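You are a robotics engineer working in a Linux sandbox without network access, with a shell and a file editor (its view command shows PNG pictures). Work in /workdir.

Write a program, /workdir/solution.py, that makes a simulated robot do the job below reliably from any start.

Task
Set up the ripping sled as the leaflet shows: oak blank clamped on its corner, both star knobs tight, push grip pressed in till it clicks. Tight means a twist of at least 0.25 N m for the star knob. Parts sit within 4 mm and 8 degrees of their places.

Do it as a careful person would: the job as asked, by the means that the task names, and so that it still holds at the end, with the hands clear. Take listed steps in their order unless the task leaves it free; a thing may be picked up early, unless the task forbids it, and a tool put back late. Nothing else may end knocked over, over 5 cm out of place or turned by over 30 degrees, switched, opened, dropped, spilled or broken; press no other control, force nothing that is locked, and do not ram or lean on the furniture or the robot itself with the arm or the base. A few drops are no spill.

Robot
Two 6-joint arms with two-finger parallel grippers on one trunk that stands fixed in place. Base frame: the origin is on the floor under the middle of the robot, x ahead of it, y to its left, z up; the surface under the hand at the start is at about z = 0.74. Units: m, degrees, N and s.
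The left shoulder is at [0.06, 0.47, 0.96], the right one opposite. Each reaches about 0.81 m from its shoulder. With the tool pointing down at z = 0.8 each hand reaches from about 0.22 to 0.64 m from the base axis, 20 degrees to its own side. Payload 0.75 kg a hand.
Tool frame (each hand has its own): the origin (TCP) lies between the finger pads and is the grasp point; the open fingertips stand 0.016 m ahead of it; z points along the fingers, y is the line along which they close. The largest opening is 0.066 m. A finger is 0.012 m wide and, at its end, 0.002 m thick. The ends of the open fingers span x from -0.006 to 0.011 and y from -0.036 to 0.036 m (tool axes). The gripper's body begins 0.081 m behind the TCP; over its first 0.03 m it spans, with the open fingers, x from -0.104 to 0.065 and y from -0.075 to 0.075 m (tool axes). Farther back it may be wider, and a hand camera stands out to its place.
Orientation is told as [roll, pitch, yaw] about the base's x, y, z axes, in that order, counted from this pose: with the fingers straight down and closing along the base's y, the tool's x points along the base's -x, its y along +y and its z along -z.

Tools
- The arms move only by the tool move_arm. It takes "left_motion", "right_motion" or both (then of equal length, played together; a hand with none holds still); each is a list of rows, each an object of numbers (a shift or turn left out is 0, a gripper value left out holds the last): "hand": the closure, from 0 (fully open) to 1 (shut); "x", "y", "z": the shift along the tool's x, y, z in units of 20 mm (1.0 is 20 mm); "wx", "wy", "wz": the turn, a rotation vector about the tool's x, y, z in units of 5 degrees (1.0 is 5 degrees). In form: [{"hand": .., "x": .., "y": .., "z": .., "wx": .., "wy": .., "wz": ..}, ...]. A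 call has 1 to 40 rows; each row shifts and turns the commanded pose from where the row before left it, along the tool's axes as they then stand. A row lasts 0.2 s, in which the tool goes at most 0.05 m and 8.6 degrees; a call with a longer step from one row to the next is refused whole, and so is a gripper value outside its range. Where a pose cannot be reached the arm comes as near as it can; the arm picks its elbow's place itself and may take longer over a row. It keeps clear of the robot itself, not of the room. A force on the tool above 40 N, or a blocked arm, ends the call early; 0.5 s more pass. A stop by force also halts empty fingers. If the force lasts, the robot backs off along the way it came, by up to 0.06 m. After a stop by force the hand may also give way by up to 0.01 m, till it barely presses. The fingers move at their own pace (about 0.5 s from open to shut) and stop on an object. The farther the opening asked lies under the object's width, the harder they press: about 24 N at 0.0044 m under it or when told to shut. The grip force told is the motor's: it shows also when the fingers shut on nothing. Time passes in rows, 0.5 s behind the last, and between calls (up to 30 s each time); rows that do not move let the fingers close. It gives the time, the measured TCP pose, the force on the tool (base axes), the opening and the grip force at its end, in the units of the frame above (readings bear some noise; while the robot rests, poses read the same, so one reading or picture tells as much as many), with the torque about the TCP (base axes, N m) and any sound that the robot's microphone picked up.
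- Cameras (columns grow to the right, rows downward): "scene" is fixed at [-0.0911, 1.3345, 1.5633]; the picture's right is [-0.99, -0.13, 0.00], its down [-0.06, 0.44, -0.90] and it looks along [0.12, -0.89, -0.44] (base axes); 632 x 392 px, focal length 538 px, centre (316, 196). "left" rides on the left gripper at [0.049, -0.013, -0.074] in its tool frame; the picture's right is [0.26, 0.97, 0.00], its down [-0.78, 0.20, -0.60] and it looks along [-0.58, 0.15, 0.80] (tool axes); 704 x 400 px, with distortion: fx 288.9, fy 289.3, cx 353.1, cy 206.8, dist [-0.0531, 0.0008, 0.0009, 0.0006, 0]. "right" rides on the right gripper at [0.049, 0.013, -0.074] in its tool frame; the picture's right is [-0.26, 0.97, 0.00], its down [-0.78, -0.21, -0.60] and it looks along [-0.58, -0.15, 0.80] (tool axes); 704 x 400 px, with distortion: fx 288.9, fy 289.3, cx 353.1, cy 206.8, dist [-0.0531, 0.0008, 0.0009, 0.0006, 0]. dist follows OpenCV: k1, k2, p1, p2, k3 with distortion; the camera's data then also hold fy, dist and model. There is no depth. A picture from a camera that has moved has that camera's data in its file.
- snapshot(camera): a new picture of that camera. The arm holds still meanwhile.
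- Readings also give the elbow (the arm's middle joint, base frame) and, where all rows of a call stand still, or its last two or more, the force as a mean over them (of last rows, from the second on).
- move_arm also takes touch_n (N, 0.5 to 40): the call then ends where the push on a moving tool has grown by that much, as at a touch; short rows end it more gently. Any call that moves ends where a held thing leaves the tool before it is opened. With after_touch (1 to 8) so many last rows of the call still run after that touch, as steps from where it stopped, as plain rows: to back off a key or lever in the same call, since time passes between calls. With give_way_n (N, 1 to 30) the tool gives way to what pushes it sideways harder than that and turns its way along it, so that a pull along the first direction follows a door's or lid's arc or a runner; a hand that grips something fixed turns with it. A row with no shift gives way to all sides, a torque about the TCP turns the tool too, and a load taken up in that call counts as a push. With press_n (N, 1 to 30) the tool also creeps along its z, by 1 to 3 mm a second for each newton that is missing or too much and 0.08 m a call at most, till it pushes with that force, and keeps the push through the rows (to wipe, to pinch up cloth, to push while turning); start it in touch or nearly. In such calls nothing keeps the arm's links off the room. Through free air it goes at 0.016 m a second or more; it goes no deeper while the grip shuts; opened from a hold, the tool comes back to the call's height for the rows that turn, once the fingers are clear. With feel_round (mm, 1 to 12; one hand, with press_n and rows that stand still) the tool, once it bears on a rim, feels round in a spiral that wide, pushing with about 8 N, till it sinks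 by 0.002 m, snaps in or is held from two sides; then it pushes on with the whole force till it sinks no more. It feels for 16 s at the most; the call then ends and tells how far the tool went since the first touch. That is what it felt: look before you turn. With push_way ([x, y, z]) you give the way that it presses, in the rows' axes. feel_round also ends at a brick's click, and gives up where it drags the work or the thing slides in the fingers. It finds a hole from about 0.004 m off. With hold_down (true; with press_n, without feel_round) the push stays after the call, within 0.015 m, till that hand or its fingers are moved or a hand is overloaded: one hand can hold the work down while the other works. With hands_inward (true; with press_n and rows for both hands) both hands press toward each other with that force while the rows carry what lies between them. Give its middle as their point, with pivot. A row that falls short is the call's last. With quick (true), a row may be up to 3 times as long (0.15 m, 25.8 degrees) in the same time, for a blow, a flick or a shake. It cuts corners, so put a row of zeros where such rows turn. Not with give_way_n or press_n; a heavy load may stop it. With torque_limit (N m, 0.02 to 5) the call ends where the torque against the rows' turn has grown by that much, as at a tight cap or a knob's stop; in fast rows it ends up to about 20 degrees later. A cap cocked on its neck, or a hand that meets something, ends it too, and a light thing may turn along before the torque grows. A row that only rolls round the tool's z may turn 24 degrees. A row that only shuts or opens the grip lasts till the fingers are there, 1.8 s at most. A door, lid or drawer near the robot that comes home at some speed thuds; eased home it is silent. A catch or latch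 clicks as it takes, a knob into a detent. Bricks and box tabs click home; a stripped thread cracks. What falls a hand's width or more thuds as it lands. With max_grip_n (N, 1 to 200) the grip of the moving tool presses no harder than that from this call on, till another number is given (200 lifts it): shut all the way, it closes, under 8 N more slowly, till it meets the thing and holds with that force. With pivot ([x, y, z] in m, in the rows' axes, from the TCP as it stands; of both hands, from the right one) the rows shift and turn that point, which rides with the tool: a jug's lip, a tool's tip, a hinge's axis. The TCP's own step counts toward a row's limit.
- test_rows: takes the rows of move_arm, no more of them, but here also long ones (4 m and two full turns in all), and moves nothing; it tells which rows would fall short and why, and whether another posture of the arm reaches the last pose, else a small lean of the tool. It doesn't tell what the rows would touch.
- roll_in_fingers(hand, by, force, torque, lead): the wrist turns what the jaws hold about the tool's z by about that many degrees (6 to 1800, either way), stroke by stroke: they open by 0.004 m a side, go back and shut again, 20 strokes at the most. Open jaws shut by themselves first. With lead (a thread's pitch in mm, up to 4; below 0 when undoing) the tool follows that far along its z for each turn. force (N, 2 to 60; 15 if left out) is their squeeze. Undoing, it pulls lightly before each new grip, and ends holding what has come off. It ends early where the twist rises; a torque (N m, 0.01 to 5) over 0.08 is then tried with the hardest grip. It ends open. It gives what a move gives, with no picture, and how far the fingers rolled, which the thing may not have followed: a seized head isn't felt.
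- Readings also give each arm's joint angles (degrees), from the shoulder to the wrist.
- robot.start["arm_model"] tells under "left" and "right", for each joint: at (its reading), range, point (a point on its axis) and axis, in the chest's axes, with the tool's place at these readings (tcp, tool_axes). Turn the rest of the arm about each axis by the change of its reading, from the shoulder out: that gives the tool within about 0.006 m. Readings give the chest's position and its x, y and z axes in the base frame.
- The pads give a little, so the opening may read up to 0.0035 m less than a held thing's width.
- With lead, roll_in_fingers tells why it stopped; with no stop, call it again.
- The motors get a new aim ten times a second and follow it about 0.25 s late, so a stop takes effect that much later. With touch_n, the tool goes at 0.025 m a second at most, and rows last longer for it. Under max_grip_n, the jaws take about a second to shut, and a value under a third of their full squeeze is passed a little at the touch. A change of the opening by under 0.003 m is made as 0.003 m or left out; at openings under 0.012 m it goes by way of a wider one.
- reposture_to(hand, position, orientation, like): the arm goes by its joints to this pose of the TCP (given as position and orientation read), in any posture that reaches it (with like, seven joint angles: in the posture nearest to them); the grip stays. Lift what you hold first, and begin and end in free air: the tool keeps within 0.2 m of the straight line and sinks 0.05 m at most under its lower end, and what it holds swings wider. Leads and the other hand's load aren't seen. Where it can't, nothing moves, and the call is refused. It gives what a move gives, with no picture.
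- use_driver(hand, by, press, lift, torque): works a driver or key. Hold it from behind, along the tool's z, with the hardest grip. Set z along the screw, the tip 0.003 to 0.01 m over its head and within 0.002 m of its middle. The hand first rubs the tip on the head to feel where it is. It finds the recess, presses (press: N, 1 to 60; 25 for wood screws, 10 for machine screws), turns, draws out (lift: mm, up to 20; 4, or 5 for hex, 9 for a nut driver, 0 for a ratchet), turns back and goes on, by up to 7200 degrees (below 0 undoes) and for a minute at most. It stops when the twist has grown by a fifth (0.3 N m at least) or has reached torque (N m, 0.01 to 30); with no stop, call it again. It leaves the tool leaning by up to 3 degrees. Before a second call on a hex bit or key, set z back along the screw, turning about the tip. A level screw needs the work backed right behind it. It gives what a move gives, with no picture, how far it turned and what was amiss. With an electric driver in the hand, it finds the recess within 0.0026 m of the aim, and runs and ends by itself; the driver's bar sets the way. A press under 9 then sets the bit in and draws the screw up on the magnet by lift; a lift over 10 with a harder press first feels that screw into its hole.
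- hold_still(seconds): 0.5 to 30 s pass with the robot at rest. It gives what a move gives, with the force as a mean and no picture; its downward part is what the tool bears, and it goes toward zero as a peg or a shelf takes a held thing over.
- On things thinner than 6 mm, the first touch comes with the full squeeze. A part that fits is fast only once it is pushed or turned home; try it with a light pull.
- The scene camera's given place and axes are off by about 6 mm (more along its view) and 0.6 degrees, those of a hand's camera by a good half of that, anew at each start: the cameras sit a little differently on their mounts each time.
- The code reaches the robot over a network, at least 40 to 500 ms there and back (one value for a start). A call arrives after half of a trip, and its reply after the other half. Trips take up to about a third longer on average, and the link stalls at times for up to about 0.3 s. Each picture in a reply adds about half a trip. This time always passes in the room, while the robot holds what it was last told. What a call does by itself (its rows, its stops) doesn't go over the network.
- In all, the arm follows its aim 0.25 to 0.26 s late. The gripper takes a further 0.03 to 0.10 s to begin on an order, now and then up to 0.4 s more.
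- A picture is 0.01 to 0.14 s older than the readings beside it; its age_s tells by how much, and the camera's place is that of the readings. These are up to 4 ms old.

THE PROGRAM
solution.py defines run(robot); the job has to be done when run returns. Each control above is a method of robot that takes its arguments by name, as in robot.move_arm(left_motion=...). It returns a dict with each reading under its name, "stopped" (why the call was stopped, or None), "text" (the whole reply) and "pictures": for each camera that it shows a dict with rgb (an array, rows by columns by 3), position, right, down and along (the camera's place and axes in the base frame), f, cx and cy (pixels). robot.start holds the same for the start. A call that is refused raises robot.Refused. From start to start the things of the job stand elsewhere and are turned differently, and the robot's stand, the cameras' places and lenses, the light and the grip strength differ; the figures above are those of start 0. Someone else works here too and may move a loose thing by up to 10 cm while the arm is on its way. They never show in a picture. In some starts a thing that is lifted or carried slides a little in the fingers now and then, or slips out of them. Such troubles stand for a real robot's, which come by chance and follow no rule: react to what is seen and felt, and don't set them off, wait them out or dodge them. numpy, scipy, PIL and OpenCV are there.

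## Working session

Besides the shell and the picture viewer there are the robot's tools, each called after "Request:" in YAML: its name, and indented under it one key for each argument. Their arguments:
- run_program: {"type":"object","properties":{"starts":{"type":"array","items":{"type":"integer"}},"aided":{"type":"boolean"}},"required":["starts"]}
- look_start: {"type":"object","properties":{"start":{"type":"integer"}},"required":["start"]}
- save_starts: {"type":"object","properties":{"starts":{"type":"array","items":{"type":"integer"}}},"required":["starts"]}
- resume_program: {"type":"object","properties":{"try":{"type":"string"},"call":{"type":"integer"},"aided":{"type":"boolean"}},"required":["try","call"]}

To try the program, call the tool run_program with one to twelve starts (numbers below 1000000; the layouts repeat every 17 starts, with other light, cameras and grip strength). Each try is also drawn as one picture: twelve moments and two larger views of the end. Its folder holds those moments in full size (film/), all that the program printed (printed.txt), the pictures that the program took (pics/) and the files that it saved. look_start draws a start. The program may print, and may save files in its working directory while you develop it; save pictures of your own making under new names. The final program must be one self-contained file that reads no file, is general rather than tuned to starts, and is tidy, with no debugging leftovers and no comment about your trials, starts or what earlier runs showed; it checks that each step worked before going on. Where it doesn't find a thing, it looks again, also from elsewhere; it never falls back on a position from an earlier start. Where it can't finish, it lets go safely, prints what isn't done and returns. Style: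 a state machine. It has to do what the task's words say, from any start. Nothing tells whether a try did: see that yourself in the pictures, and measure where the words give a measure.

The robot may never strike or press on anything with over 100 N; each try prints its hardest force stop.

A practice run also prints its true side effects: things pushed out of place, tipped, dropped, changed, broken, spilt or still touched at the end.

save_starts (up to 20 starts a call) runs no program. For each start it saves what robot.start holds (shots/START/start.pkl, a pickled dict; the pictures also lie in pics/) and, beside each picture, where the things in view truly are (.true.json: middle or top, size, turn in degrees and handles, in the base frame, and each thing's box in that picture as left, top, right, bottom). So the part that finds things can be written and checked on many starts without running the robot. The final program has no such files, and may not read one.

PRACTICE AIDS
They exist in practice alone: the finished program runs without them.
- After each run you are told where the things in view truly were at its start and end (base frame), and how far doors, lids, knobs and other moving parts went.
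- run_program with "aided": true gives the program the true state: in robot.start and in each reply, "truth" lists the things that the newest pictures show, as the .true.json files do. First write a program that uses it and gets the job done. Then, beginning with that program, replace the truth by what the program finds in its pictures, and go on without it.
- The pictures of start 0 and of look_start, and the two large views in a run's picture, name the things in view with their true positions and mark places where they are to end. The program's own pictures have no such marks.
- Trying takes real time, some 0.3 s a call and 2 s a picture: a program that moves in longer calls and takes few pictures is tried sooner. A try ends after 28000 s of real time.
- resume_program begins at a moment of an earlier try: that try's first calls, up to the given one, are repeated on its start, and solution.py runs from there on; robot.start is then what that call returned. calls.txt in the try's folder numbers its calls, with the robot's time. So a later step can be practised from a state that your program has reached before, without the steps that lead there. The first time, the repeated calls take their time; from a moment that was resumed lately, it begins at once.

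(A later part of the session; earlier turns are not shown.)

```bash
cd /workdir && sed -n 60,480p solution.py
```

```text
def apply(T, points):
    return np.asarray(points, float) @ T[:3, :3].T + T[:3, 3]


def nudge(step):
    """The small motion given as three shifts and a rotation vector."""
    return frame(rot(step[3:]), step[:3])


def gap(A, B):
    """The small motion, in A's axes, that takes A to B."""
    D = inv(A) @ B
    return np.r_[D[:3, 3], rotvec(D[:3, :3])]


def skew(v):
    return np.array([[0, -v[2], v[1]], [v[2], 0, -v[0]], [-v[1], v[0], 0]])


def adjoint(T):
    """Maps a small motion from T's own axes into those that T is given in."""
    A = np.zeros((6, 6))
    A[:3, :3] = A[3:, 3:] = T[:3, :3]
    A[:3, 3:] = skew(T[:3, 3]) @ T[:3, :3]
    return A


def spread(*sigmas):
    """A covariance from three deviations in millimetres and three in degrees."""
    return np.diag((np.array(sigmas, float) * [MM, MM, MM, DEG, DEG, DEG]) ** 2)


def norm(v):
    return float(np.linalg.norm(v))


def unit(v):
    v = np.asarray(v, float)
    return v / np.maximum(np.linalg.norm(v, axis=-1, keepdims=True), 1e-12)


def heading(v):
    return math.atan2(v[1], v[0])


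def circle(count):
    return np.arange(count) * 2 * math.pi / count


# ---------------------------------------------------------------- shapes

def prism_planes(outline, z0, z1):
    """Half-spaces n.p <= d of an upright prism over a convex, anticlockwise outline."""
    a = np.asarray(outline, float)
    along = unit(np.roll(a, -1, 0) - a)
    n = np.c_[along[:, 1], -along[:, 0]]
    sides = np.c_[n, np.zeros(len(a)), (n * a).sum(1)]
    return np.vstack([sides, [0, 0, 1, z1], [0, 0, -1, -z0]])


def moved_planes(planes, pose):
    normals = planes[:, :3] @ pose[:3, :3].T
    return np.c_[normals, planes[:, 3] + normals @ pose[:3, 3]]


def rectangle(size_x, size_y, x=0.0, y=0.0):
    return np.array([[-1, -1], [1, -1], [1, 1], [-1, 1]]) * [size_x / 2, size_y / 2] + [x, y]


def polygon(radius, x=0.0, y=0.0, sides=12, turn=0.0):
    a = np.arange(sides) * 2 * math.pi / sides + turn
    return np.c_[x + radius * np.cos(a), y + radius * np.sin(a)]


def entry_exit(planes, starts, end):
    """The span of each segment from starts to end that lies within a convex solid."""
    room = planes[:, 3] - starts @ planes[:, :3].T
    rate = room - (planes[:, 3] - planes[:, :3] @ end)
    rate[np.abs(rate) < 1e-12] = 1e-12
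    t = room / rate
    return (np.maximum(np.where(rate < 0, t, -1).max(1), 0), np.minimum(np.where(rate > 0, t, 2).min(1), 1))


class Shape:
    """A rigid thing as its creases, its turned surfaces and its convex solids with their cavities."""

    def __init__(self, spacing=1.5 * MM):
        self.spacing = spacing
        self.points = np.zeros((0, 3))
        self.tangents = np.zeros((0, 3))
        self.turned = np.zeros((0, 6))
        self.solids = []

    def add(self, points, tangents):
        self.points = np.vstack([self.points, points])
        self.tangents = np.vstack([self.tangents, np.broadcast_to(tangents, points.shape)])

    def line(self, a, b):
        a, b = np.array(a, float), np.array(b, float)
        count = max(1, round(norm(b - a) / self.spacing) - 1)
        self.add(a + np.outer(np.arange(1, count + 1) / (count + 1), b - a), unit(b - a))

    def loop(self, outline, z):
        for a, b in zip(outline, np.roll(outline, -1, 0)):
            self.line([*a, z], [*b, z])

    def circle(self, radius, z, x=0.0, y=0.0):
        count = max(20, round(2 * math.pi * radius / self.spacing))
        ring = polygon(1, sides=count)
        self.add(np.c_[ring * radius + [x, y], np.full(count, z)], np.c_[-ring[:, 1], ring[:, 0], np.zeros(count)])

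    def cage(self, outline, z0, z1):
        self.loop(outline, z0)
        self.loop(outline, z1)
        for corner in outline:
            self.line([*corner, z0], [*corner, z1])

    def solid(self, planes, cavities=()):
        self.solids.append((planes, list(cavities)))

    def lathe(self, profile, x=0.0, y=0.0):
        """A turned surface; the profile lists (radius, height) going upward."""
        profile = np.asarray(profile, float)
        for a, b in zip(profile, profile[1:]):
            count = max(1, round(norm(b - a) / self.spacing))
            at = a + np.outer((np.arange(count) + 0.5) / count, b - a)
            along = unit(b - a)
            self.turned = np.vstack([self.turned, np.c_[at, np.tile([along[1], -along[0], x, y], (count, 1))]])

    def rod(self, radius, z0, z1, x=0.0, y=0.0, cavities=()):
        self.circle(radius, z0, x, y)
        self.circle(radius, z1, x, y)
        self.lathe([(radius, z0), (radius, z1)], x, y)
        self.solid(prism_planes(polygon(radius, x, y), z0, z1), cavities)

    def join(self, other, pose, every):
        """Takes in another shape with one in so many of its points; a turned one has to stand upright."""
        self.add(apply(pose, other.points[::every]), other.tangents[::every] @ pose[:3, :3].T)
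        self.turned = np.vstack([self.turned, other.turned[::every] + [0, pose[2, 3], 0, 0, *pose[:2, 3]]])
        for planes, cavities in other.solids:
            self.solid(moved_planes(planes, pose), [moved_planes(cavity, pose) for cavity in cavities])

    def cloud(self, sides=8):
        """Points on all creases and turned surfaces."""
        r, z, _, _, x, y = self.turned[::2].T
        return np.vstack([self.points] + [np.c_[x + r * c, y + r * s, z] for c, s in polygon(1, sides=sides)])

    def depth(self, points):
        """How deep each of the points lies within the shape; below zero outside it."""
        def within(planes):
            return (planes[:, 3] - points @ planes[:, :3].T).min(1)

        return np.max([np.min([within(planes)] + [-within(cavity) for cavity in cavities], 0)
                       for planes, cavities in self.solids], 0)

    def hides(self, points, eye):
        """Which of the points the shape hides from the eye."""
        hidden = np.zeros(len(points), bool)
        least = 0.7 * MM / np.linalg.norm(points - eye, axis=1)
        for planes, cavities in self.solids:
            t0, t1 = entry_exit(planes, points, eye)
            hit = np.flatnonzero((t1 - t0 > least) & ~hidden)
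            for cavity in cavities:
                if len(hit):
                    c0, c1 = entry_exit(cavity, points[hit], eye)
                    open_span = np.maximum(np.minimum(c1, t1[hit]) - np.maximum(c0, t0[hit]), 0)
                    hit = hit[t1[hit] - t0[hit] - open_span > least[hit]]
            hidden[hit] = True
        return hidden

    def outlines(self, eye):
        """The points and tangents of all creases and contours that face the eye."""
        r, z, nr, nz, x, y = self.turned.T
        reach = np.hypot(eye[0] - x, eye[1] - y)
        cosine = (nr * r - nz * (eye[2] - z)) / (nr * reach + 1e-12)
        ok = np.abs(cosine) < 0.98
        r, z, nr, nz, x, y = np.tile(self.turned[ok], (2, 1)).T
        half = np.arccos(cosine[ok])
        angle = np.arctan2(eye[1] - y, eye[0] - x) + np.r_[half, -half]
        c, s = np.cos(angle), np.sin(angle)
        contour = np.c_[x + r * c, y + r * s, z]
        points = np.vstack([self.points, contour])
        tangents = np.vstack([self.tangents, unit(np.cross(np.c_[nr * c, nr * s, nz], contour - eye))])
        seen = ~self.hides(points, eye)
        return points[seen], tangents[seen]


# ---------------------------------------------------------------- pictures

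class View:
    """One picture of a hand camera, with its lens and the pixels that the fingers leave free."""

    BINS = 8

    def __init__(self, picture):
        self.focal = np.array([picture["f"], picture.get("fy", picture["f"])], float)
        self.centre = np.array([picture["cx"], picture["cy"]], float)
        self.dist = np.array(picture.get("dist", np.zeros(5)), float)
        self.rgb = np.asarray(picture["rgb"], np.uint8)
        self.free = np.ones(self.rgb.shape[:2], np.uint8)
        self.fields, self.colours = {}, None

    @functools.lru_cache(8)
    def image(self):
        return cv2.GaussianBlur(self.rgb.astype(np.float32), (0, 0), 0.6)

    def pixels(self, points):
        z = np.maximum(points[..., 2], 1e-4)
        x, y = points[..., 0] / z, points[..., 1] / z
        r2 = np.minimum(x * x + y * y, 4.0)
        k1, k2, p1, p2, k3 = self.dist
        gain = 1 + r2 * (k1 + r2 * (k2 + r2 * k3))
        bent = [x * gain + 2 * p1 * x * y + p2 * (r2 + 2 * x * x), y * gain + p1 * (r2 + 2 * y * y) + 2 * p2 * x * y]
        return np.stack(bent, -1) * self.focal + self.centre

    def cell(self, pixels):
        """Rows and columns of the pixels, and whether they lie in the free part of the picture."""
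        height, width = self.free.shape
        col, row = np.rint(np.clip(pixels[..., 0], 0, width - 1)), np.rint(np.clip(pixels[..., 1], 0, height - 1))
        col, row = col.astype(int), row.astype(int)
        return row, col, (col > 1) & (col < width - 2) & (row > 1) & (row < height - 2) & (self.free[row, col] > 0)

    def shows(self, pixels):
        return self.cell(pixels)[2]

    def edges(self):
        """How clear an edge each pixel lies on, and the direction of its normal."""
        smooth = cv2.GaussianBlur(self.image(), (0, 0), 0.8)
        level = 0.03 * smooth.mean(2) + 2
        gx, gy = cv2.Sobel(smooth, -1, 1, 0, scale=1 / 8), cv2.Sobel(smooth, -1, 0, 1, scale=1 / 8)
        xx, xy, yy = (gx * gx).mean(2), (gx * gy).mean(2), (gy * gy).mean(2)
        power = (xx + yy) / level ** 2
        return power / (power + 1) * cv2.erode(self.free, np.ones((3, 3), np.uint8)), 0.5 * np.arctan2(2 * xy, xx - yy)

    def field(self, blur):
        """For each direction of the normal, how near every other pixel lies to a clear edge."""
        if blur not in self.fields:
            clear, angle = self.edges()
            disc = cv2.getStructuringElement(cv2.MORPH_ELLIPSE, (2 * (blur // 2) + 1,) * 2)
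            layers = (np.float32(clear * np.cos(angle - k * math.pi / self.BINS) ** 12) for k in range(self.BINS))
            self.fields[blur] = np.uint8([255 * cv2.GaussianBlur(cv2.dilate(layer, disc), (0, 0), blur / 3)[::2, ::2]
                                          for layer in layers])
        return self.fields[blur]

    def colour(self):
        """Log red and log blue against green, less the grey table's, and log brightness less that around."""
        if self.colours is None:
            logs = np.log(cv2.GaussianBlur(self.image(), (0, 0), 1.0) + 8)
            tint, level = logs[..., ::2] - logs[..., 1:2], logs.mean(2)
            grey = tint[(self.free > 0) & (level > 4.2) & (np.abs(tint[..., 0]) < 0.16)
                        & (tint[..., 1] - tint[..., 0] > -0.2)]
            white = np.median(grey, axis=0) if len(grey) > 2000 else 0.02
            around = cv2.medianBlur(np.uint8(np.where(self.free > 0, level, 4.8) * 40), 91) / 40
            self.colours = np.dstack([tint - white, level - around]).astype(np.float16)
        return self.colours.astype(np.float32)


def scan(view, shape, pose, motions, blur, most=160):
    """Scores the shape at pose @ motion for many small motions at once."""
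    points, tangents = shape.outlines(inv(pose)[:3, 3])
    every = max(1, len(points) // most)
    points, tangents = points[::every], tangents[::every]
    poses = pose @ np.asarray(motions)
    turn = poses[:, :3, :3].transpose(0, 2, 1)
    seen = points @ turn + poses[:, None, :3, 3]
    at = view.pixels(seen)
    along = view.pixels(seen + 1e-4 * tangents @ turn) - at
    bins = np.rint(np.arctan2(along[..., 0], -along[..., 1]) * view.BINS / math.pi).astype(int) % view.BINS
    row, col, shown = view.cell(at)
    shown &= seen[..., 2] > 0.02
    return (view.field(blur)[bins, row // 2, col // 2] * shown).sum(1) / (255 * (shown.sum(1) + 0.1 * len(points) + 1e-9))


def peaks(scores, motions, count, apart):
    """The best motions that differ from each other by more than so many metres."""
    marks = np.asarray(motions)[:, :3] @ np.array([[0.03, 0, 0, 1], [0, 0.03, 0, 1]]).T
    scores, best = np.array(scores), []
    while len(best) < count and scores.max() > 0:
        k = int(scores.argmax())
        best.append(motions[k])
        scores[np.abs(marks - marks[k]).max((1, 2)) < apart] = 0
    return best


def probe(view, shape, pose, reach, others):
    """Looks across the shape's outlines for edges: their offsets, their clearness, and how a motion shifts them."""
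    points, tangents = shape.outlines(inv(pose)[:3, 3])
    seen = apply(pose, points)
    at = view.pixels(seen)
    ok = view.shows(at) & (seen[:, 2] > 0.02)
    for other, other_pose in others:
        back = inv(other_pose)
        ok[ok] = ~other.hides(apply(back, seen[ok]), back[:3, 3])
    if not ok.any():
        return np.zeros((0, 6)), np.zeros((0, 1)), np.zeros((0, 1))
    points, tangents, seen, at = points[ok], tangents[ok], seen[ok], at[ok]
    along = unit(view.pixels(seen + 1e-4 * tangents @ pose[:3, :3].T) - at)
    across = np.c_[along[:, 1], -along[:, 0]]
    rate = np.stack([((view.pixels(seen + 1e-5 * pose[:3, k]) - at) * across).sum(1) / 1e-5 for k in range(3)], 1)
    step = 0.5 if reach < 5 else 1.0
    offsets = np.arange(-reach - 1.0, reach + 1.01, step)
    line = at[:, None] + offsets[None, :, None] * across[:, None]
    profile = sum(cv2.remap(view.image(), (line + side * along[:, None]).astype(np.float32), None, cv2.INTER_CUBIC,
                            borderMode=cv2.BORDER_REPLICATE) for side in (-1, 0, 1)) / 3
    slope = np.linalg.norm(profile[:, 2:] - profile[:, :-2], axis=2) / (2 * step * math.sqrt(3))
    slope *= view.shows(line[:, 1:-1])
    before, here, after = slope[:, :-2], slope[:, 1:-1], slope[:, 2:]
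    peak = (here > before) & (here >= after) & (before > 0) & (after > 0)
    found = offsets[2:-2] + peak * step * 0.5 * (before - after) / np.minimum(before - 2 * here + after, -1e-6)
    power = (peak * here / (0.03 * profile[:, 2:-2].mean(2) + 2)) ** 2
    return np.c_[rate, np.cross(points, rate)], found, power / (1 + power)


class Match:
    """A shape laid over the edges of one picture or more: its pose, what they tell of it, and how well it fits."""

    def __init__(self, pose, info, score, count, weakest=0.0):
        self.pose, self.info, self.score, self.count = pose, info, score, count
        self.weakest, self.bonus = weakest, 0.0

    @property
    def merit(self):
        return self.score * self.count / (self.count + 15)

    @property
    def sureness(self):
        """The merit, with as much weight on the direction in which the edges fit worst as on all the others."""
        return (self.score + self.weakest) / 2 * self.count / (self.count + 15) + self.bonus

    @property
    def evidence(self):
        """How many more of its points lie on edges than would by chance."""
        return self.count * (self.score - 0.35)


def fit(sights, shape, prior, cov, widths=(4, 2, 1.2, 0.8), start=None):
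    """Fits the shape's pose to sights, each a view, its camera's pose and the (shape, pose) pairs in the way."""
    pose = prior if start is None else start
    stiffness = np.linalg.inv(cov)
    for width in widths:
        probes = []
        for view, camera, others in sights:
            back = inv(camera)
            probes.append(probe(view, shape, back @ pose, max(3, round(2.5 * width)),
                                [(other, back @ where) for other, where in others]))
        probes = [p for p in probes if len(p[0])]
        if not probes:
            return Match(prior, np.zeros((6, 6)), 0.0, 0)
        rate, found, clear = (np.vstack(part) for part in zip(*probes))
        step, pull = np.zeros(6), stiffness @ gap(pose, prior)
        for _ in range(5):
            weights = clear * np.exp(-0.5 * ((found - (rate @ step)[:, None]) / width) ** 2)
            total = weights.sum(1)
            trust = total / (total + 0.3) / (3 * width ** 2)
            info = rate.T @ (rate * trust[:, None])
            step = np.linalg.solve(info + stiffness, rate.T @ (trust * (weights * found).sum(1) / (total + 1e-9)) + pull)
        pose = pose @ nudge(step)
    fits, across = weights.max(1), unit(rate[:, :3])
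    shares = np.linalg.solve(across.T @ across + 3 * np.eye(3), across.T @ (across * fits[:, None]) + 3 * fits.mean() * np.eye(3))
    return Match(pose, info, float(fits.mean()), len(rate), float(np.linalg.eigvals(shares).real.min()))


# ---------------------------------------------------------------- the gripper

OPEN = 0.0661
TIP = 0.016
TIP_X = 0.0036
PAD = np.array([TIP_X, 0, TIP - 4 * MM])
# A finger's corners in millimetres: x, distance out from its pad, z.
FINGER_EDGES = [((-1.3, -0.3, 16.0), (8.4, -0.3, 16.0)), ((-1.3, -0.3, 16.0), (-22.9, 6.0, -43.3)),
                ((8.4, 2.3, 16.0), (17.3, 21.4, -28.3)), ((2.4, 1.8, -1.7), (-12.8, 6.0, -43.3)),
                ((2.4, 1.8, -1.7), (9.5, 5.5, -38.3))]
FINGER_BLADE = [(-1.3, -0.3, 16), (8.4, -0.3, 16), (8.4, 2.3, 16), (-1.3, 2.3, 16), (19, 5, -34), (18.5, 24, -34),
                (-30, 8, -62), (-20, 30, -62), (16, 8, -62), (16, 34, -62)]
FINGER_ROOT = [(x, y, z) for y in (6, 28) for x, z in ((19, -34), (27, -42), (28, -51), (22, -58), (14, -70), (-10, -70))]


def on_fingers(corners, width):
    """The corners on both fingers at this opening, in the tool's frame."""
    points = np.array(corners, float) * MM + [0, width / 2, 0]
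    return points, points * [1, -1, 1]


def finger_shape(width):
    shape = Shape(1.5 * MM)
    for edge in FINGER_EDGES:
        for a, b in on_fingers(edge, width):
            shape.line(a, b)
    return shape


def free_pixels(view, mount, width):
    """Marks the pixels that the fingers don't cover."""
    free = np.ones(view.free.shape, np.uint8)
    share = np.linspace(0, 1, 9)[:, None, None, None]
    for corners in (FINGER_BLADE, FINGER_ROOT):
        for points in on_fingers(corners, width):
            seen = apply(inv(mount), (points[:, None] * share + points[None] * (1 - share)).reshape(-1, 3))
            seen = seen[np.hypot(seen[:, 0], seen[:, 1]) < 2 * seen[:, 2]]
            if len(seen):
                cv2.fillConvexPoly(free, cv2.convexHull(np.rint(view.pixels(seen)).astype(np.int32)), 0)
    return cv2.erode(free, np.ones((5, 5), np.uint8))


def find_mount(views, width, told):
    """Where the camera truly sits in the tool's frame, from the fingers' edges in its pictures."""
    shape = finger_shape(width)
    across, along = np.arange(-10, 10.1, 2) * MM, np.arange(-24, 24.1, 3) * MM
    motions = np.array([shift(*told[:3, :3] @ (x, y, z)) for x in across for y in across for z in along])
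    scores = sum(scan(view, shape, inv(told), motions, 9, 100) for view in views)
    sights = [(view, told, []) for view in views]
    best = max((fit(sights, shape, np.eye(4), spread(8, 8, 8, 0.5, 0.5, 0.5), (5, 3, 2, 1.2, 0.8, 0.8), motion)
                for motion in peaks(scores, motions, 5, 3 * MM)), key=lambda match: match.score)
    return inv(best.pose) @ told, best.score


# ---------------------------------------------------------------- the kit, in millimetres

def mm(*values):
    return np.array(values, float) * MM
```

```bash
cd /workdir && sed -n 480,1030p solution.py
```

```text
def box_shape(size_x, size_y, height, x=0.0, cavities=(), spacing=1.5):
    shape = Shape(spacing * MM)
    outline = rectangle(*mm(size_x, size_y, x))
    shape.cage(outline, 0, height * MM)
    shape.solid(prism_planes(outline, 0, height * MM), cavities)
    return shape


def sled_shape():
    """The origin is the middle of the plate's top; the holes for posts and grip are on its +x side."""
    shape, cavities = Shape(3 * MM), []
    plate = rectangle(*mm(129, 300))
    shape.loop(plate, 0)
    shape.circle(*mm(6.05, 0, 38, 0))
    for side in (-1, 1):
        for size_x, size_y, y, depth in ((49.3, 37.3, 70, 8), (31.2, 17.2, 129, 14)):
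            pocket = rectangle(*mm(size_x, size_y, -32, side * y))
            shape.loop(pocket, 0)
            shape.loop(pocket, -depth * MM)
            cavities.append(prism_planes(pocket, -depth * MM, 0.01))
        stud = mm(10, side * 70)
        shape.circle(*mm(6.25, 0, 44, side * 70))
        shape.lathe([mm(3.95, 40), mm(3.95, 74)], *stud)
        shape.circle(*mm(3.1, 76), *stud)
        shape.solid(prism_planes(polygon(3.95 * MM, *stud), 0, 75.5 * MM))
    shape.solid(prism_planes(plate, -18 * MM, 0), cavities)
    return shape


def vee_shape():
    shape = Shape(1.5 * MM)
    profile = mm((-24, 0), (24, 0), (24, 29.8), (14, 29.8), (0, 15.8), (-14, 29.8), (-24, 29.8))
    for (x, z), (x0, z0) in zip(profile, np.roll(profile, 1, 0)):
        shape.line((x, -18 * MM, z), (x, 18 * MM, z))
        for y in mm(-18, 18):
            shape.line((x, y, z), (x0, y, z0))
    groove = np.array([[1, 0, -1, -15.8 * MM], [-1, 0, -1, -15.8 * MM]]) / math.sqrt(2)
    shape.solid(prism_planes(rectangle(*mm(48, 36)), 0, 29.8 * MM), [groove])
    return shape


def post_shape():
    shape = Shape(1.2 * MM)
    shape.rod(*mm(5.7, 0, 13))
    shape.rod(*mm(11, 13, 62))
    shape.lathe(mm((3.95, 62), (3.95, 73)))
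    shape.circle(*mm(3.95, 62))
    shape.circle(*mm(2.55, 74.8))
    shape.solid(prism_planes(polygon(3.95 * MM), *mm(62, 74)))
    return shape


def grip_shape():
    shape = Shape(1.2 * MM)
    profile = mm((12.2, 12.8), (11.4, 19), (9.4, 24), (9.3, 37), (10.8, 44), (14.3, 50), (16.6, 55), (17.4, 60),
                 (17.2, 65), (16.4, 69), (14.5, 72), (9.6, 75.3), (4, 77.3))
    shape.rod(*mm(5.95, 0, 12.8))
    shape.circle(*profile[0])
    shape.lathe(profile)
    for radius, z0, z1 in ((11.6, 12.8, 18), (9, 18, 74), (13.8, 50, 71.5), (16.2, 55, 68.5)):
        shape.solid(prism_planes(polygon(radius * MM), *mm(z0, z1)))
    return shape


def bar_shape():
    """The origin lies under the stud's hole; the hole for the heel post's pin is on its +x side."""
    shape = box_shape(100.3, 23.8, 15.9, -4)
    for x in (0, 34):
        shape.circle(*mm(4.95, 15.9, x))
    return shape


def washer_shape():
    shape = Shape(1.0 * MM)
    shape.circle(*mm(12.1, 2))
    shape.circle(*mm(4.5, 2))
    shape.solid(prism_planes(polygon(11.8 * MM), 0, 1.8 * MM))
    return shape


def knob_shape():
    """A lobe points along x."""
    shape = Shape(1.2 * MM)
    angle = np.arange(96) * 2 * math.pi / 96
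    for mean, z in ((16.75, 23), (18.3, 12.8)):
        radius = mean + 1.57 * np.cos(6 * angle)
        rim = np.c_[radius * np.cos(angle), radius * np.sin(angle), np.full(96, z)] * MM
        shape.add(rim, unit(np.roll(rim, -1, 0) - np.roll(rim, 1, 0)))
    shape.circle(*mm(6.4, 23))
    shape.circle(*mm(4.4, 23))
    shape.circle(*mm(5.1, 0))
    shape.rod(*mm(9.05, 0, 7.3))
    shape.solid(prism_planes(polygon(9 * MM), *mm(7.3, 13.3)))
    shape.solid(prism_planes(polygon(19.4 * MM, sides=6), *mm(13.3, 22.8)))
    return shape


def blank_shape():
    """The origin is the blank's middle; it is long along y."""
    shape = Shape(2.5 * MM)
    outline = rectangle(*mm(29.2, 238.3))
    shape.cage(outline, *mm(-14.6, 14.6))
    shape.solid(prism_planes(outline, *mm(-14.6, 14.6)))
    return shape


def rack_shape():
    shape = box_shape(176, 36, 18, spacing=2.5)
    for x in (-65, 65):
        shape.circle(*mm(6.5, 18, x))
    return shape


def rail_shape():
    """The holder of the washers: a flat foot with a ridge along it."""
    shape = box_shape(90, 40, 4, spacing=2)
    ridge = rectangle(*mm(90, 8))
    shape.loop(ridge, 12 * MM)
    shape.solid(prism_planes(ridge, 0, 12 * MM))
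    return shape


def rest(height, about_x=0, about_y=0):
    return frame(rot_y(about_y * DEG) @ rot_x(about_x * DEG), (0, 0, height * MM))


class Kind:
    """One kind of thing.

    tint: its log red and log blue against green, beside the table's; rests: the ways it can lie, the usual one
    first; turns: how many turns about its z leave it the same; flips: the same for turns about its x or y;
    pinches: where the fingers may take it: the point between the pads, their axis, the width there, a demerit;
    leans: it may well lie askew; rim: the fingers can take it all round, though it doesn't look the same.
    """

    def __init__(self, name, shape, tint, rests, turns, flips=(1, 1), pinches=(), count=1, leans=False, rim=False):
        self.name, self.shape, self.tint, self.rests, self.turns = name, shape, tint, rests, turns
        self.pinches, self.count, self.leans, self.round = pinches, count, leans, turns > 12
        self.cloud = shape.cloud()
        self.middle = np.round((self.cloud.min(0) + self.cloud.max(0)) / 2, 5)
        self.radius = float(np.linalg.norm(self.cloud - self.middle, axis=1).max())
        self.alike = np.array([shift(*self.middle) @ frame(rot_z(a) @ rot_y(b) @ rot_x(c)) @ shift(*-self.middle)
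                               for a in circle(turns) for b in circle(flips[1]) for c in circle(flips[0])])
        self.as_good = np.array([frame(rot_z(a)) for a in circle(24)]) if rim else self.alike

    def lying(self, pose):
        """The number of the rest that this pose comes nearest to."""
        return int(np.argmax([((way @ self.alike)[:, 2, :3] @ pose[2, :3]).max() for way in self.rests]))


SLED = Kind("sled", sled_shape(), (0.12, -0.27), [rest(21)], 1)
RACK = Kind("rack", rack_shape(), (0.16, -0.26), [rest(0)], 2, count=2)
RAIL = Kind("washer rail", rail_shape(), (0.17, -0.28), [rest(0)], 2)
VEE = Kind("vee block", vee_shape(), (0.28, -0.21), [rest(0), rest(24, 0, 90), rest(18, 90), rest(29.8, 180)], 2,
           count=2, pinches=[((0, 0, 15), "y", 36, 0), ((15, 0, 19), "y", 36, 2), ((0, 0, 17), "x", 48, 0.3)])
STOP = Kind("end stop", box_shape(29.4, 15.4, 51.7), (0.74, -0.23), [rest(0), rest(7.7, 90), rest(14.7, 0, 90)], 2, (2, 1),
            count=2, pinches=[((0, 0, z), axis, width, (z - 26) / 20)
                              for z in (26, 35, 44) for axis, width in (("y", 16), ("x", 30))])
GRIP = Kind("push grip", grip_shape(), (0.28, -0.2), [rest(10.1, 0, 83)], 24,
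            leans=True, pinches=[((0, 0, 21), "y", 21.6, 0), ((0, 0, 29), "y", 18.8, 0), ((0, 0, 61), "y", 34.8, 1)])
POST = Kind("heel post", post_shape(), (0.23, -0.33), [rest(0), rest(11, 0, 90)], 24,
            count=2, pinches=[((0, 0, z), "y", 22, (z - 28) / 20) for z in (28, 40, 52)])
BLANK = Kind("blank", blank_shape(), (0.21, -0.38), [rest(15)], 2, (1, 4),
             pinches=[((0, y, 0), "x", 30, y / 12) for y in (0, 22)])
BAR = Kind("clamp bar", bar_shape(), (0.7, -0.07), [rest(0), rest(54.2, 0, -90), rest(11.9, 90)], 1, (2, 1),
           count=2, pinches=[((x, 0, 8.5), "y", 24, abs(x) / 25) for x in (0, 17, -22)] + [((-20, 0, 8), "z", 16, 2)])
WASHER = Kind("washer", washer_shape(), (0, 0), [rest(0), rest(5, 0, 38)], 24,
              count=2, leans=True, pinches=[((0, 0, 1), "y", 24, 0)])
KNOB = Kind("star knob", knob_shape(), (0, 0), [rest(0), rest(8.4, 0, 60), rest(19, 0, 90), rest(23, 180)], 6,
            count=2, rim=True, pinches=[((0, 0, 18), "y", 38.5, 0), ((0, 0, 15.5), "y", 38.5, 3), ((0, 0, 3), "y", 18, 1)])
KINDS = [BLANK, RACK, RAIL, BAR, VEE, STOP, POST, GRIP, KNOB, WASHER]


# ---------------------------------------------------------------- the arms

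UPPER_ARM = (0.05955, 0.3)
FOREARM = 0.3
HAND = 0.2
CRANK = math.atan2(*UPPER_ARM)
DOWN = np.diag([-1.0, 1.0, -1.0])
JOINTS = [0, 1, 3, 4, 5, 6]
# How far an arm may truly be from its readings: its stand's shift and tilt, its joints' zeros, its camera's seat.
ARM_ERRORS = np.r_[mm(6, 6, 3), np.array([0.4, 0.4, 1.5, 1, 1, 4, 2, 4]) * DEG, mm(0.6, 0.6, 0.6), [0.15 * DEG] * 3]
# The joints' stiffness in N m per radian, and the lag at which each one breaks away from its friction.
STIFFNESS = np.array([67, 230, 223, 37, 63, 7.5])
FRICTION = np.array([0.25, 0.9, 0.4, 0.25, 0.2, 0.35]) * DEG


class Trouble(Exception):
    """A step that didn't work out."""


def spin(axis, angles):
    """Turns about the y (1) or z (2) axis, one matrix for each angle."""
    R = np.zeros(np.shape(angles) + (3, 3))
    a, b = (2, 0) if axis == 1 else (0, 1)
    R[..., axis, axis] = 1
    R[..., a, a] = R[..., b, b] = np.cos(angles)
    R[..., b, a] = np.sin(angles)
    R[..., a, b] = -np.sin(angles)
    return R


class Link:
    """The line to the robot. Each reply tells both arms where they are."""

    def __init__(self, robot):
        self.robot, self.reply, self.clicked = robot, robot.start, False
        self.arms = [Arm(self, side) for side in ("left", "right")]

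    def call(self, name, **arguments):
        try:
            self.reply = getattr(self.robot, name)(**arguments)
        except self.robot.Refused as refusal:
            raise Trouble(f"{name} was refused: {refusal}") from refusal
        self.clicked |= any(sound in str(self.reply.get("heard")) for sound in ("snap", "click"))
        for arm in self.arms:
            arm.note(self.reply)
        return self.reply


class Arm:
    """One arm: where it reads, where it was told to be, and how far its readings are from the truth."""

    def __init__(self, link, side):
        self.link, self.side, self.readings = link, side, {}
        start, model = link.reply, link.reply["arm_model"][side]
        self.sign = math.copysign(1, model["axis"][0][2])
        self.shoulder = np.array(start["chest position"]) + model["point"][1]
        self.limits = np.radians(np.array(model["range"])[JOINTS])
        self.errors = np.zeros(len(ARM_ERRORS))
        self.note(start)
        picture = start["pictures"][side]
        axes = Rotation.from_matrix(np.array([picture["right"], picture["down"], picture["along"]]).T).as_matrix()
        self.seat = inv(self.chain(self.q)) @ frame(axes, picture["position"])
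        self.aim, self.hand = self.q.copy(), 0.0

    def note(self, reply):
        self.readings.update({key.split("_", 1)[1]: value for key, value in reply.items() if key.startswith(self.side + "_")})
        turn = Rotation.from_euler("xyz", self.readings["orientation"], degrees=True).as_matrix() @ DOWN
        self.q = self.solve(frame(turn, self.readings["position"]))[0]
        self.width = float(self.readings["width"])
        if reply.get("stopped"):
            self.aim = self.q.copy()

    def chain(self, q):
        """The tool's pose at these joint angles, as the robot reckons it."""
        q = np.asarray(q)
        upper = spin(2, self.sign * q[..., 0]) @ spin(1, q[..., 1])
        fore = upper @ spin(1, q[..., 2])
        tool = fore @ spin(2, self.sign * q[..., 3]) @ spin(1, q[..., 4]) @ spin(2, self.sign * q[..., 5])
        T = np.zeros(q.shape[:-1] + (4, 4))
        T[..., :3, :3], T[..., 3, 3] = tool, 1
        T[..., :3, 3] = self.shoulder + upper @ [UPPER_ARM[0], 0, UPPER_ARM[1]] + FOREARM * fore[..., 2] + HAND * tool[..., 2]
        return T

    def solve(self, T):
        """The joint angles for a pose as the robot reckons it, and the reach to spare in metres."""
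        wrist = T[..., :3, 3] - HAND * T[..., :3, 2] - self.shoulder
        out, far, upper = np.hypot(wrist[..., 0], wrist[..., 1]), np.linalg.norm(wrist, axis=-1), math.hypot(*UPPER_ARM)
        bend = np.arccos(np.clip((far ** 2 - upper ** 2 - FOREARM ** 2) / (2 * upper * FOREARM), -1, 1))
        lift = np.arctan2(out, wrist[..., 2]) - np.arctan2(FOREARM * np.sin(bend), upper + FOREARM * np.cos(bend)) - CRANK
        swing = np.arctan2(wrist[..., 1], wrist[..., 0])
        M = np.swapaxes(spin(2, swing) @ spin(1, lift + bend + CRANK), -1, -2) @ T[..., :3, :3]
        q = [self.sign * swing, lift, bend + CRANK, self.sign * np.arctan2(M[..., 1, 2], M[..., 0, 2]),
             np.arccos(np.clip(M[..., 2, 2], -1, 1)), self.sign * np.arctan2(M[..., 2, 1], -M[..., 2, 0])]
        return np.stack(q, -1), upper + FOREARM - far

    def stand(self, errors):
        return shift(*self.shoulder) @ nudge(np.r_[errors[:5], 0]) @ shift(*-self.shoulder)

    def pose(self, q=None, errors=None):
        """The tool's true pose."""
        errors = self.errors if errors is None else errors
        return self.stand(errors) @ self.chain((self.q if q is None else q) + errors[5:11])

    def camera(self, q=None, errors=None):
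        errors = self.errors if errors is None else errors
        return self.pose(q, errors) @ self.seat @ nudge(errors[11:])

    def joints(self, T):
        """The readings at which the tool truly has this pose, and the reach to spare."""
        q, spare = self.solve(inv(self.stand(self.errors)) @ T)
        return q - self.errors[5:11], spare

    def room(self, q):
        """How far these joint angles keep from their limits and from the wrist's dead point."""
        left = np.minimum(q - self.limits[:, 0], self.limits[:, 1] - q + np.radians([0, 1.3, 0, 0, 0, 0]))
        return np.minimum((left * [1, 7, 1, 1, 1, 1]).min(-1), q[..., 4])

    def sag(self, q):
        """How far the soft joints hang beyond their aim under the arm's weight."""
        hand = math.sin(q[1] + q[2] + q[4])
        return np.array([0, 1.1 + 0.5 * hand, 0.4, 0, 0.5 * hand - 0.1, 0]) * DEG

    def sync(self):
        """Sets the commanded pose anew, so that the arm stays where it is and pushes on nothing."""
        aim = self.q - self.sag(self.q)
        T = self.chain(aim)
        angles = Rotation.from_matrix(T[:3, :3] @ DOWN).as_euler("xyz", degrees=True)
        try:
            if not self.link.call("reposture_to", hand=self.side, position=T[:3, 3].tolist(), orientation=angles.tolist(),
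                                  like=np.insert(np.degrees(aim), 2, 0).tolist())["stopped"]:
                self.aim = aim
        except Trouble:
            self.play(self.route([aim], 0.01))

    def play(self, aims, hand=None, **options):
        """Sends one row for each set of joint angles. Only a call with options may be stopped; it tells if it was."""
        self.hand = self.hand if hand is None else float(np.clip(hand, 0, 1))
        for first in range(0, len(aims), 40):
            chunk = list(aims[first:first + 40])
            poses = self.chain(np.array([self.aim] + chunk))
            steps = [gap(a, b) / [0.02, 0.02, 0.02, 5 * DEG, 5 * DEG, 5 * DEG] for a, b in zip(poses, poses[1:])]
            rows = [dict(zip(("x", "y", "z", "wx", "wy", "wz"), step.tolist()), hand=self.hand) for step in steps]
            stopped = self.link.call("move_arm", **{self.side + "_motion": rows}, **options)["stopped"]
            if not stopped:
                self.aim = np.array(chunk[-1])
            if stopped and not options:
                raise Trouble(stopped)
            if stopped:
                return True
            if not options and np.abs(self.slack()).max() > 7 * DEG or "leant on" in self.link.reply["text"]:
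                raise Trouble(f"the {self.side} arm is kept from its way")
        return False

    def route(self, corners, pace):
        """Joint angles through the corners from the present aim, at so many metres a row at most, eased at both ends."""
        corners = np.array([self.aim] + list(corners))
        fine = np.vstack([corners[:1]] + [np.linspace(a, b, 25)[1:] for a, b in zip(corners, corners[1:])])
        poses = self.chain(fine)
        moved = np.linalg.norm(np.diff(poses[:, :3, 3], axis=0), axis=1)
        turned = np.linalg.norm(np.diff(poses[:, :3, :3], axis=0), axis=(1, 2)) / math.sqrt(2)
        turned = np.maximum(turned, 0.7 * np.abs(np.diff(fine, axis=0)).max(1))
        rows = np.r_[0, np.cumsum(np.maximum(moved / pace, turned / min(7.5 * DEG, pace / 0.08)) + 1e-9)]
        count = math.ceil(rows[-1] + 0.5) + 1
        speeds = np.minimum(np.minimum(np.arange(count) + 0.5, count - np.arange(count) - 0.5) / 1.5, 1)
        while rows[-1] > speeds.sum():
            speeds = np.insert(speeds, len(speeds) // 2, 1)
        at = np.cumsum(speeds) / speeds.sum() * rows[-1]
        return list(np.stack([np.interp(at, rows, joint) for joint in fine.T], 1))

    def slack(self):
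        """How far each joint's aim is ahead of it, apart from its sag."""
        return self.aim - self.q + self.sag(self.q)

    def take_up(self, slack, step):
        """The slack at which the joints follow this step at once."""
        way = np.sign(step)
        return slack + way * np.maximum(0.8 * FRICTION - way * slack, 0) * np.minimum(np.abs(step) / (0.2 * DEG), 1)

    def load(self, force, point, q):
        """The lag that lets each joint bear its share of a push straight down at a point of the tool."""
        return self.jacobian(point, q)[:, 2] * -force / STIFFNESS

    def move(self, *corners, pace=0.035):
        """Goes through these joint readings, allowing for sag and friction."""
        aims = [q - self.sag(q) + self.take_up(0, q - last) for last, q in zip((self.q,) + corners, corners)]
        self.play(self.route(aims, pace))

    def follow(self, poses, pace, force=0, **options):
        """Goes through poses that lie close together, each joint taking up its friction as it sets off."""
        q, aims, most = self.q, [], FRICTION + 0.4 * DEG
        slack = np.clip(self.slack() - self.load(force, PAD, q), -most, most)
        for goal in self.joints(np.array(poses))[0]:
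            if np.abs(goal - q).max() > 0.6:
                raise Trouble("the wrist would swing round")
            slack = self.take_up(slack, goal - q)
            aims += [end - self.sag(end) + slack + self.load(force, PAD, end) for end in (q, goal)]
            q = goal
        return self.play(self.route(aims, pace), **options)

    def glide(self, goal, pace=0.012, **options):
        """Goes to a pose in a straight line."""
        start = self.pose()
        way = gap(start, goal)
        count = int(max(norm(way[:3]) / 0.015, norm(way[3:]) / 0.1)) + 1
        return self.follow([start @ nudge(way * (k + 1) / count) for k in range(count)], pace, **options)

    def step(self, change):
        """Moves the joints by a little; those that aren't to move keep their slack."""
        slack = self.take_up(np.clip(self.slack(), -2.5 * FRICTION, 2.5 * FRICTION), change)
        self.play(self.route([self.q - self.sag(self.q) + slack + change], 0.02))

    def settle(self, goal, point, across, height, tries=7, short=0.0):
        """Edges a point of the tool toward where it is at the goal, to within so much.

        With short, it stays so far above the goal, on the line along which the shoulder alone would lower it.
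        """
        down = self.jacobian(point, self.q)[1] if short else UP

        def miss(q):
            pose = self.pose(q)
            left = apply(goal, point) - apply(pose, point)
            return np.r_[left[:2] - down[:2] / down[2] * left[2], left[2] + short, rotvec(goal[:3, :3] @ pose[:3, :3].T)]

        weights = 1 / np.r_[mm(0.3, 0.3, 0.3 * height / across), np.radians([0.8, 0.8, 0.5])]
        for _ in range(tries):
            left = miss(self.q)
            if norm(left[:2]) < across and abs(left[2]) < height and norm(left[3:]) < 1.5 * DEG:
                break
            rate = np.array([left - miss(self.q + 1e-4 * joint) for joint in np.eye(6)]).T / 1e-4
            freedom = np.radians([0.25, 0.1 if abs(left[2]) < 5 * MM else 1, 0.4, 1.5, 1.5, 2])
            self.step(np.linalg.lstsq(np.vstack([rate * weights[:, None], np.diag(1 / freedom)]),
                                      np.r_[left * weights, np.zeros(6)], rcond=None)[0].clip(-2 * DEG, 2 * DEG))

    def drop(self, metres):
        """Lowers the hand by the shoulder alone."""
        self.step(np.eye(6)[1] * metres / -self.jacobian(PAD, self.q)[1, 2])

    def is_held(self, point):
        """Whether something keeps a point of the tool from swinging aside."""
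        middle, places = self.q - self.sag(self.q), []
        for swing in np.radians([1.4, -1.4, 0]):
            self.play(self.route([middle + np.eye(6)[0] * swing], 0.008))
            places.append(apply(self.pose(), point))
        return norm(places[0] - places[1]) < 2.5 * MM

    def jacobian(self, point, q):
        """For each joint, how a point of the tool shifts as it moves."""
        moved = self.pose(q + 1e-5 * np.eye(7, 6)) @ np.r_[point, 1]
        return (moved[:6, :3] - moved[6, :3]) / 1e-5

    def bear(self, force, point):
        """Leans straight down with a point of the tool."""
        friction = 0.8 * FRICTION * np.tanh(self.jacobian(point, self.q)[:, 2] / -0.05)
        aim = self.q - self.sag(self.q) + self.load(force, point, self.q) + friction
        self.play(self.route([aim], 0.008) + [aim])

    def feel(self, force, radius):
        """Presses straight down and feels round for a hole, within so many millimetres."""
        self.play([self.aim] * 3, press_n=force, push_way=(-self.pose()[2, :3]).tolist(), feel_round=radius)
        self.sync()

    def grip(self, width):
        self.play([self.aim] * 3, hand=1 - width / OPEN)


class Sight:
    """A picture together with the readings at which it was taken."""

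    def __init__(self, arm, picture):
        self.arm, self.q, self.width = arm, arm.q.copy(), arm.width
        self.view = View(picture)

    def mask(self):
        self.view.free, self.view.fields = free_pixels(self.view, self.arm.seat, self.width), {}
        return self

    def unmask(self):
        self.view.free, self.view.fields = np.ones_like(self.view.free), {}
        return self

    @property
    def camera(self):
        return self.arm.camera(self.q)


class Gauge:
    """A Kalman filter over both arms' errors and the sled's pose, fed with sightings of the sled."""

    SCATTER = spread(0.25, 0.25, 0.25, 0.06, 0.06, 0.06)

    def __init__(self, arms, sled):
        self.arms, self.origin = list(arms), sled
        self.first = np.diag(np.r_[ARM_ERRORS, ARM_ERRORS, mm(50, 50, 10), 0.1 * DEG, 0.1 * DEG, 15 * DEG] ** 2)
        self.cov = self.first.copy()
        self.set(np.zeros(len(self.cov)))

    def set(self, state):
        self.state = state
        self.sled = self.origin @ nudge(state[-6:])
        for arm in self.arms:
            arm.errors = state[self.part(arm)]

    def pose(self):
        return self.sled

    def part(self, arm):
        first = self.arms.index(arm) * len(ARM_ERRORS)
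        return slice(first, first + len(ARM_ERRORS))

    def predict(self, arm, q):
        """The sled's pose in the camera's frame, and how it changes with the state."""
        def seen(state):
            return inv(arm.camera(q, state[self.part(arm)])) @ self.origin @ nudge(state[-6:])

        pose, size = seen(self.state), len(self.state)
        rate = np.zeros((6, size))
        for k in [*range(size)[self.part(arm)], *range(size - 6, size)]:
            rate[:, k] = gap(pose, seen(self.state + 1e-5 * np.eye(size)[k])) / 1e-5
        return pose, rate

    def doubt(self, sight):
        rate = self.predict(sight.arm, sight.q)[1]
        return rate @ self.cov @ rate.T + self.SCATTER

    def learn(self, sightings, afresh=False):
        """Takes in (arm, readings, sled's pose in the camera's frame, information on it) for some pictures."""
        before = np.zeros(len(self.state)) if afresh else self.state
        for _ in range(4 if afresh else 1):
            info = np.linalg.inv(self.first if afresh else self.cov)
            pull = info @ (before - self.state)
            for arm, q, seen, told in sightings:
                pose, rate = self.predict(arm, q)
                weight = told @ np.linalg.inv(np.eye(6) + self.SCATTER @ told)
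                info, pull = info + rate.T @ weight @ rate, pull + rate.T @ weight @ gap(pose, seen)
            self.set(self.state + np.linalg.solve(info, pull))
        self.cov = np.linalg.inv(info)

    def anchor(self):
        """From now on all places are told in the frame in which the sled is where it now seems to be."""
        self.cov = self.cov - self.cov[:, -6:] @ np.linalg.solve(self.cov[-6:, -6:] + 1e-10 * np.eye(6), self.cov[-6:])

    def move(self, pose):
        """The sled has been moved to this pose on the table."""
        self.set(np.r_[self.state[:-6], self.state[-6:] + gap(self.sled, pose) * [1, 1, 0, 0, 0, 1]])
        self.loosen(5 * MM, 2 * DEG)

    def loosen(self, metres, angle):
        """Allows for the sled having been moved on the table."""
        self.cov[-6:, -6:] += np.diag([metres ** 2, metres ** 2, 0, 0, 0, angle ** 2])


# ---------------------------------------------------------------- free space

GRIPPER_BOXES = [((-25, 25), (-75, 75), (-108, -81)), ((25, 66), (-30, 30), (-100, -68)),
                 ((-106, -25), (-24, 24), (-150, -98)), ((-30, 30), (-32, 32), (-215, -108))]
# A finger's sections: z, then its span in x and its span out from the pad.
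FINGER_SECTIONS = np.array([(16, -1.3, 8.4, 0, 2.3), (-34, -19.5, 19, 5, 24), (-50, -25, 28, 6.5, 28), (-81, -25, 22, 8, 32)])


def skin(spans, spacing):
    """Points on the faces of a box."""
    axes = [np.linspace(a, b, max(2, round((b - a) / spacing) + 1)) for a, b in spans]
    grid = np.stack(np.meshgrid(*axes), -1).reshape(-1, 3)
    return grid[np.isclose(grid[:, :, None], np.array(spans)[None]).any((1, 2))]


def finger_skin():
    """Points all over a finger, in millimetres; toward its root they keep a margin round it."""
    rings = []
    for z in np.r_[16, 12, 8:-76:-6]:
        x0, x1, y0, y1 = (np.interp(-z, -FINGER_SECTIONS[:, 0], column) for column in FINGER_SECTIONS[:, 1:].T)
        margin = np.interp(-z, (-12, 30), (0, 2.5))
        ring = skin(((x0 - margin, x1 + margin), (y0, y1 + margin), (z - 100, z + 100)), 5.5)
        rings.append(ring[ring[:, 2] == np.unique(ring[:, 2])[1]] * [1, 1, 0] + [0, 0, z])
    return np.vstack(rings)
```

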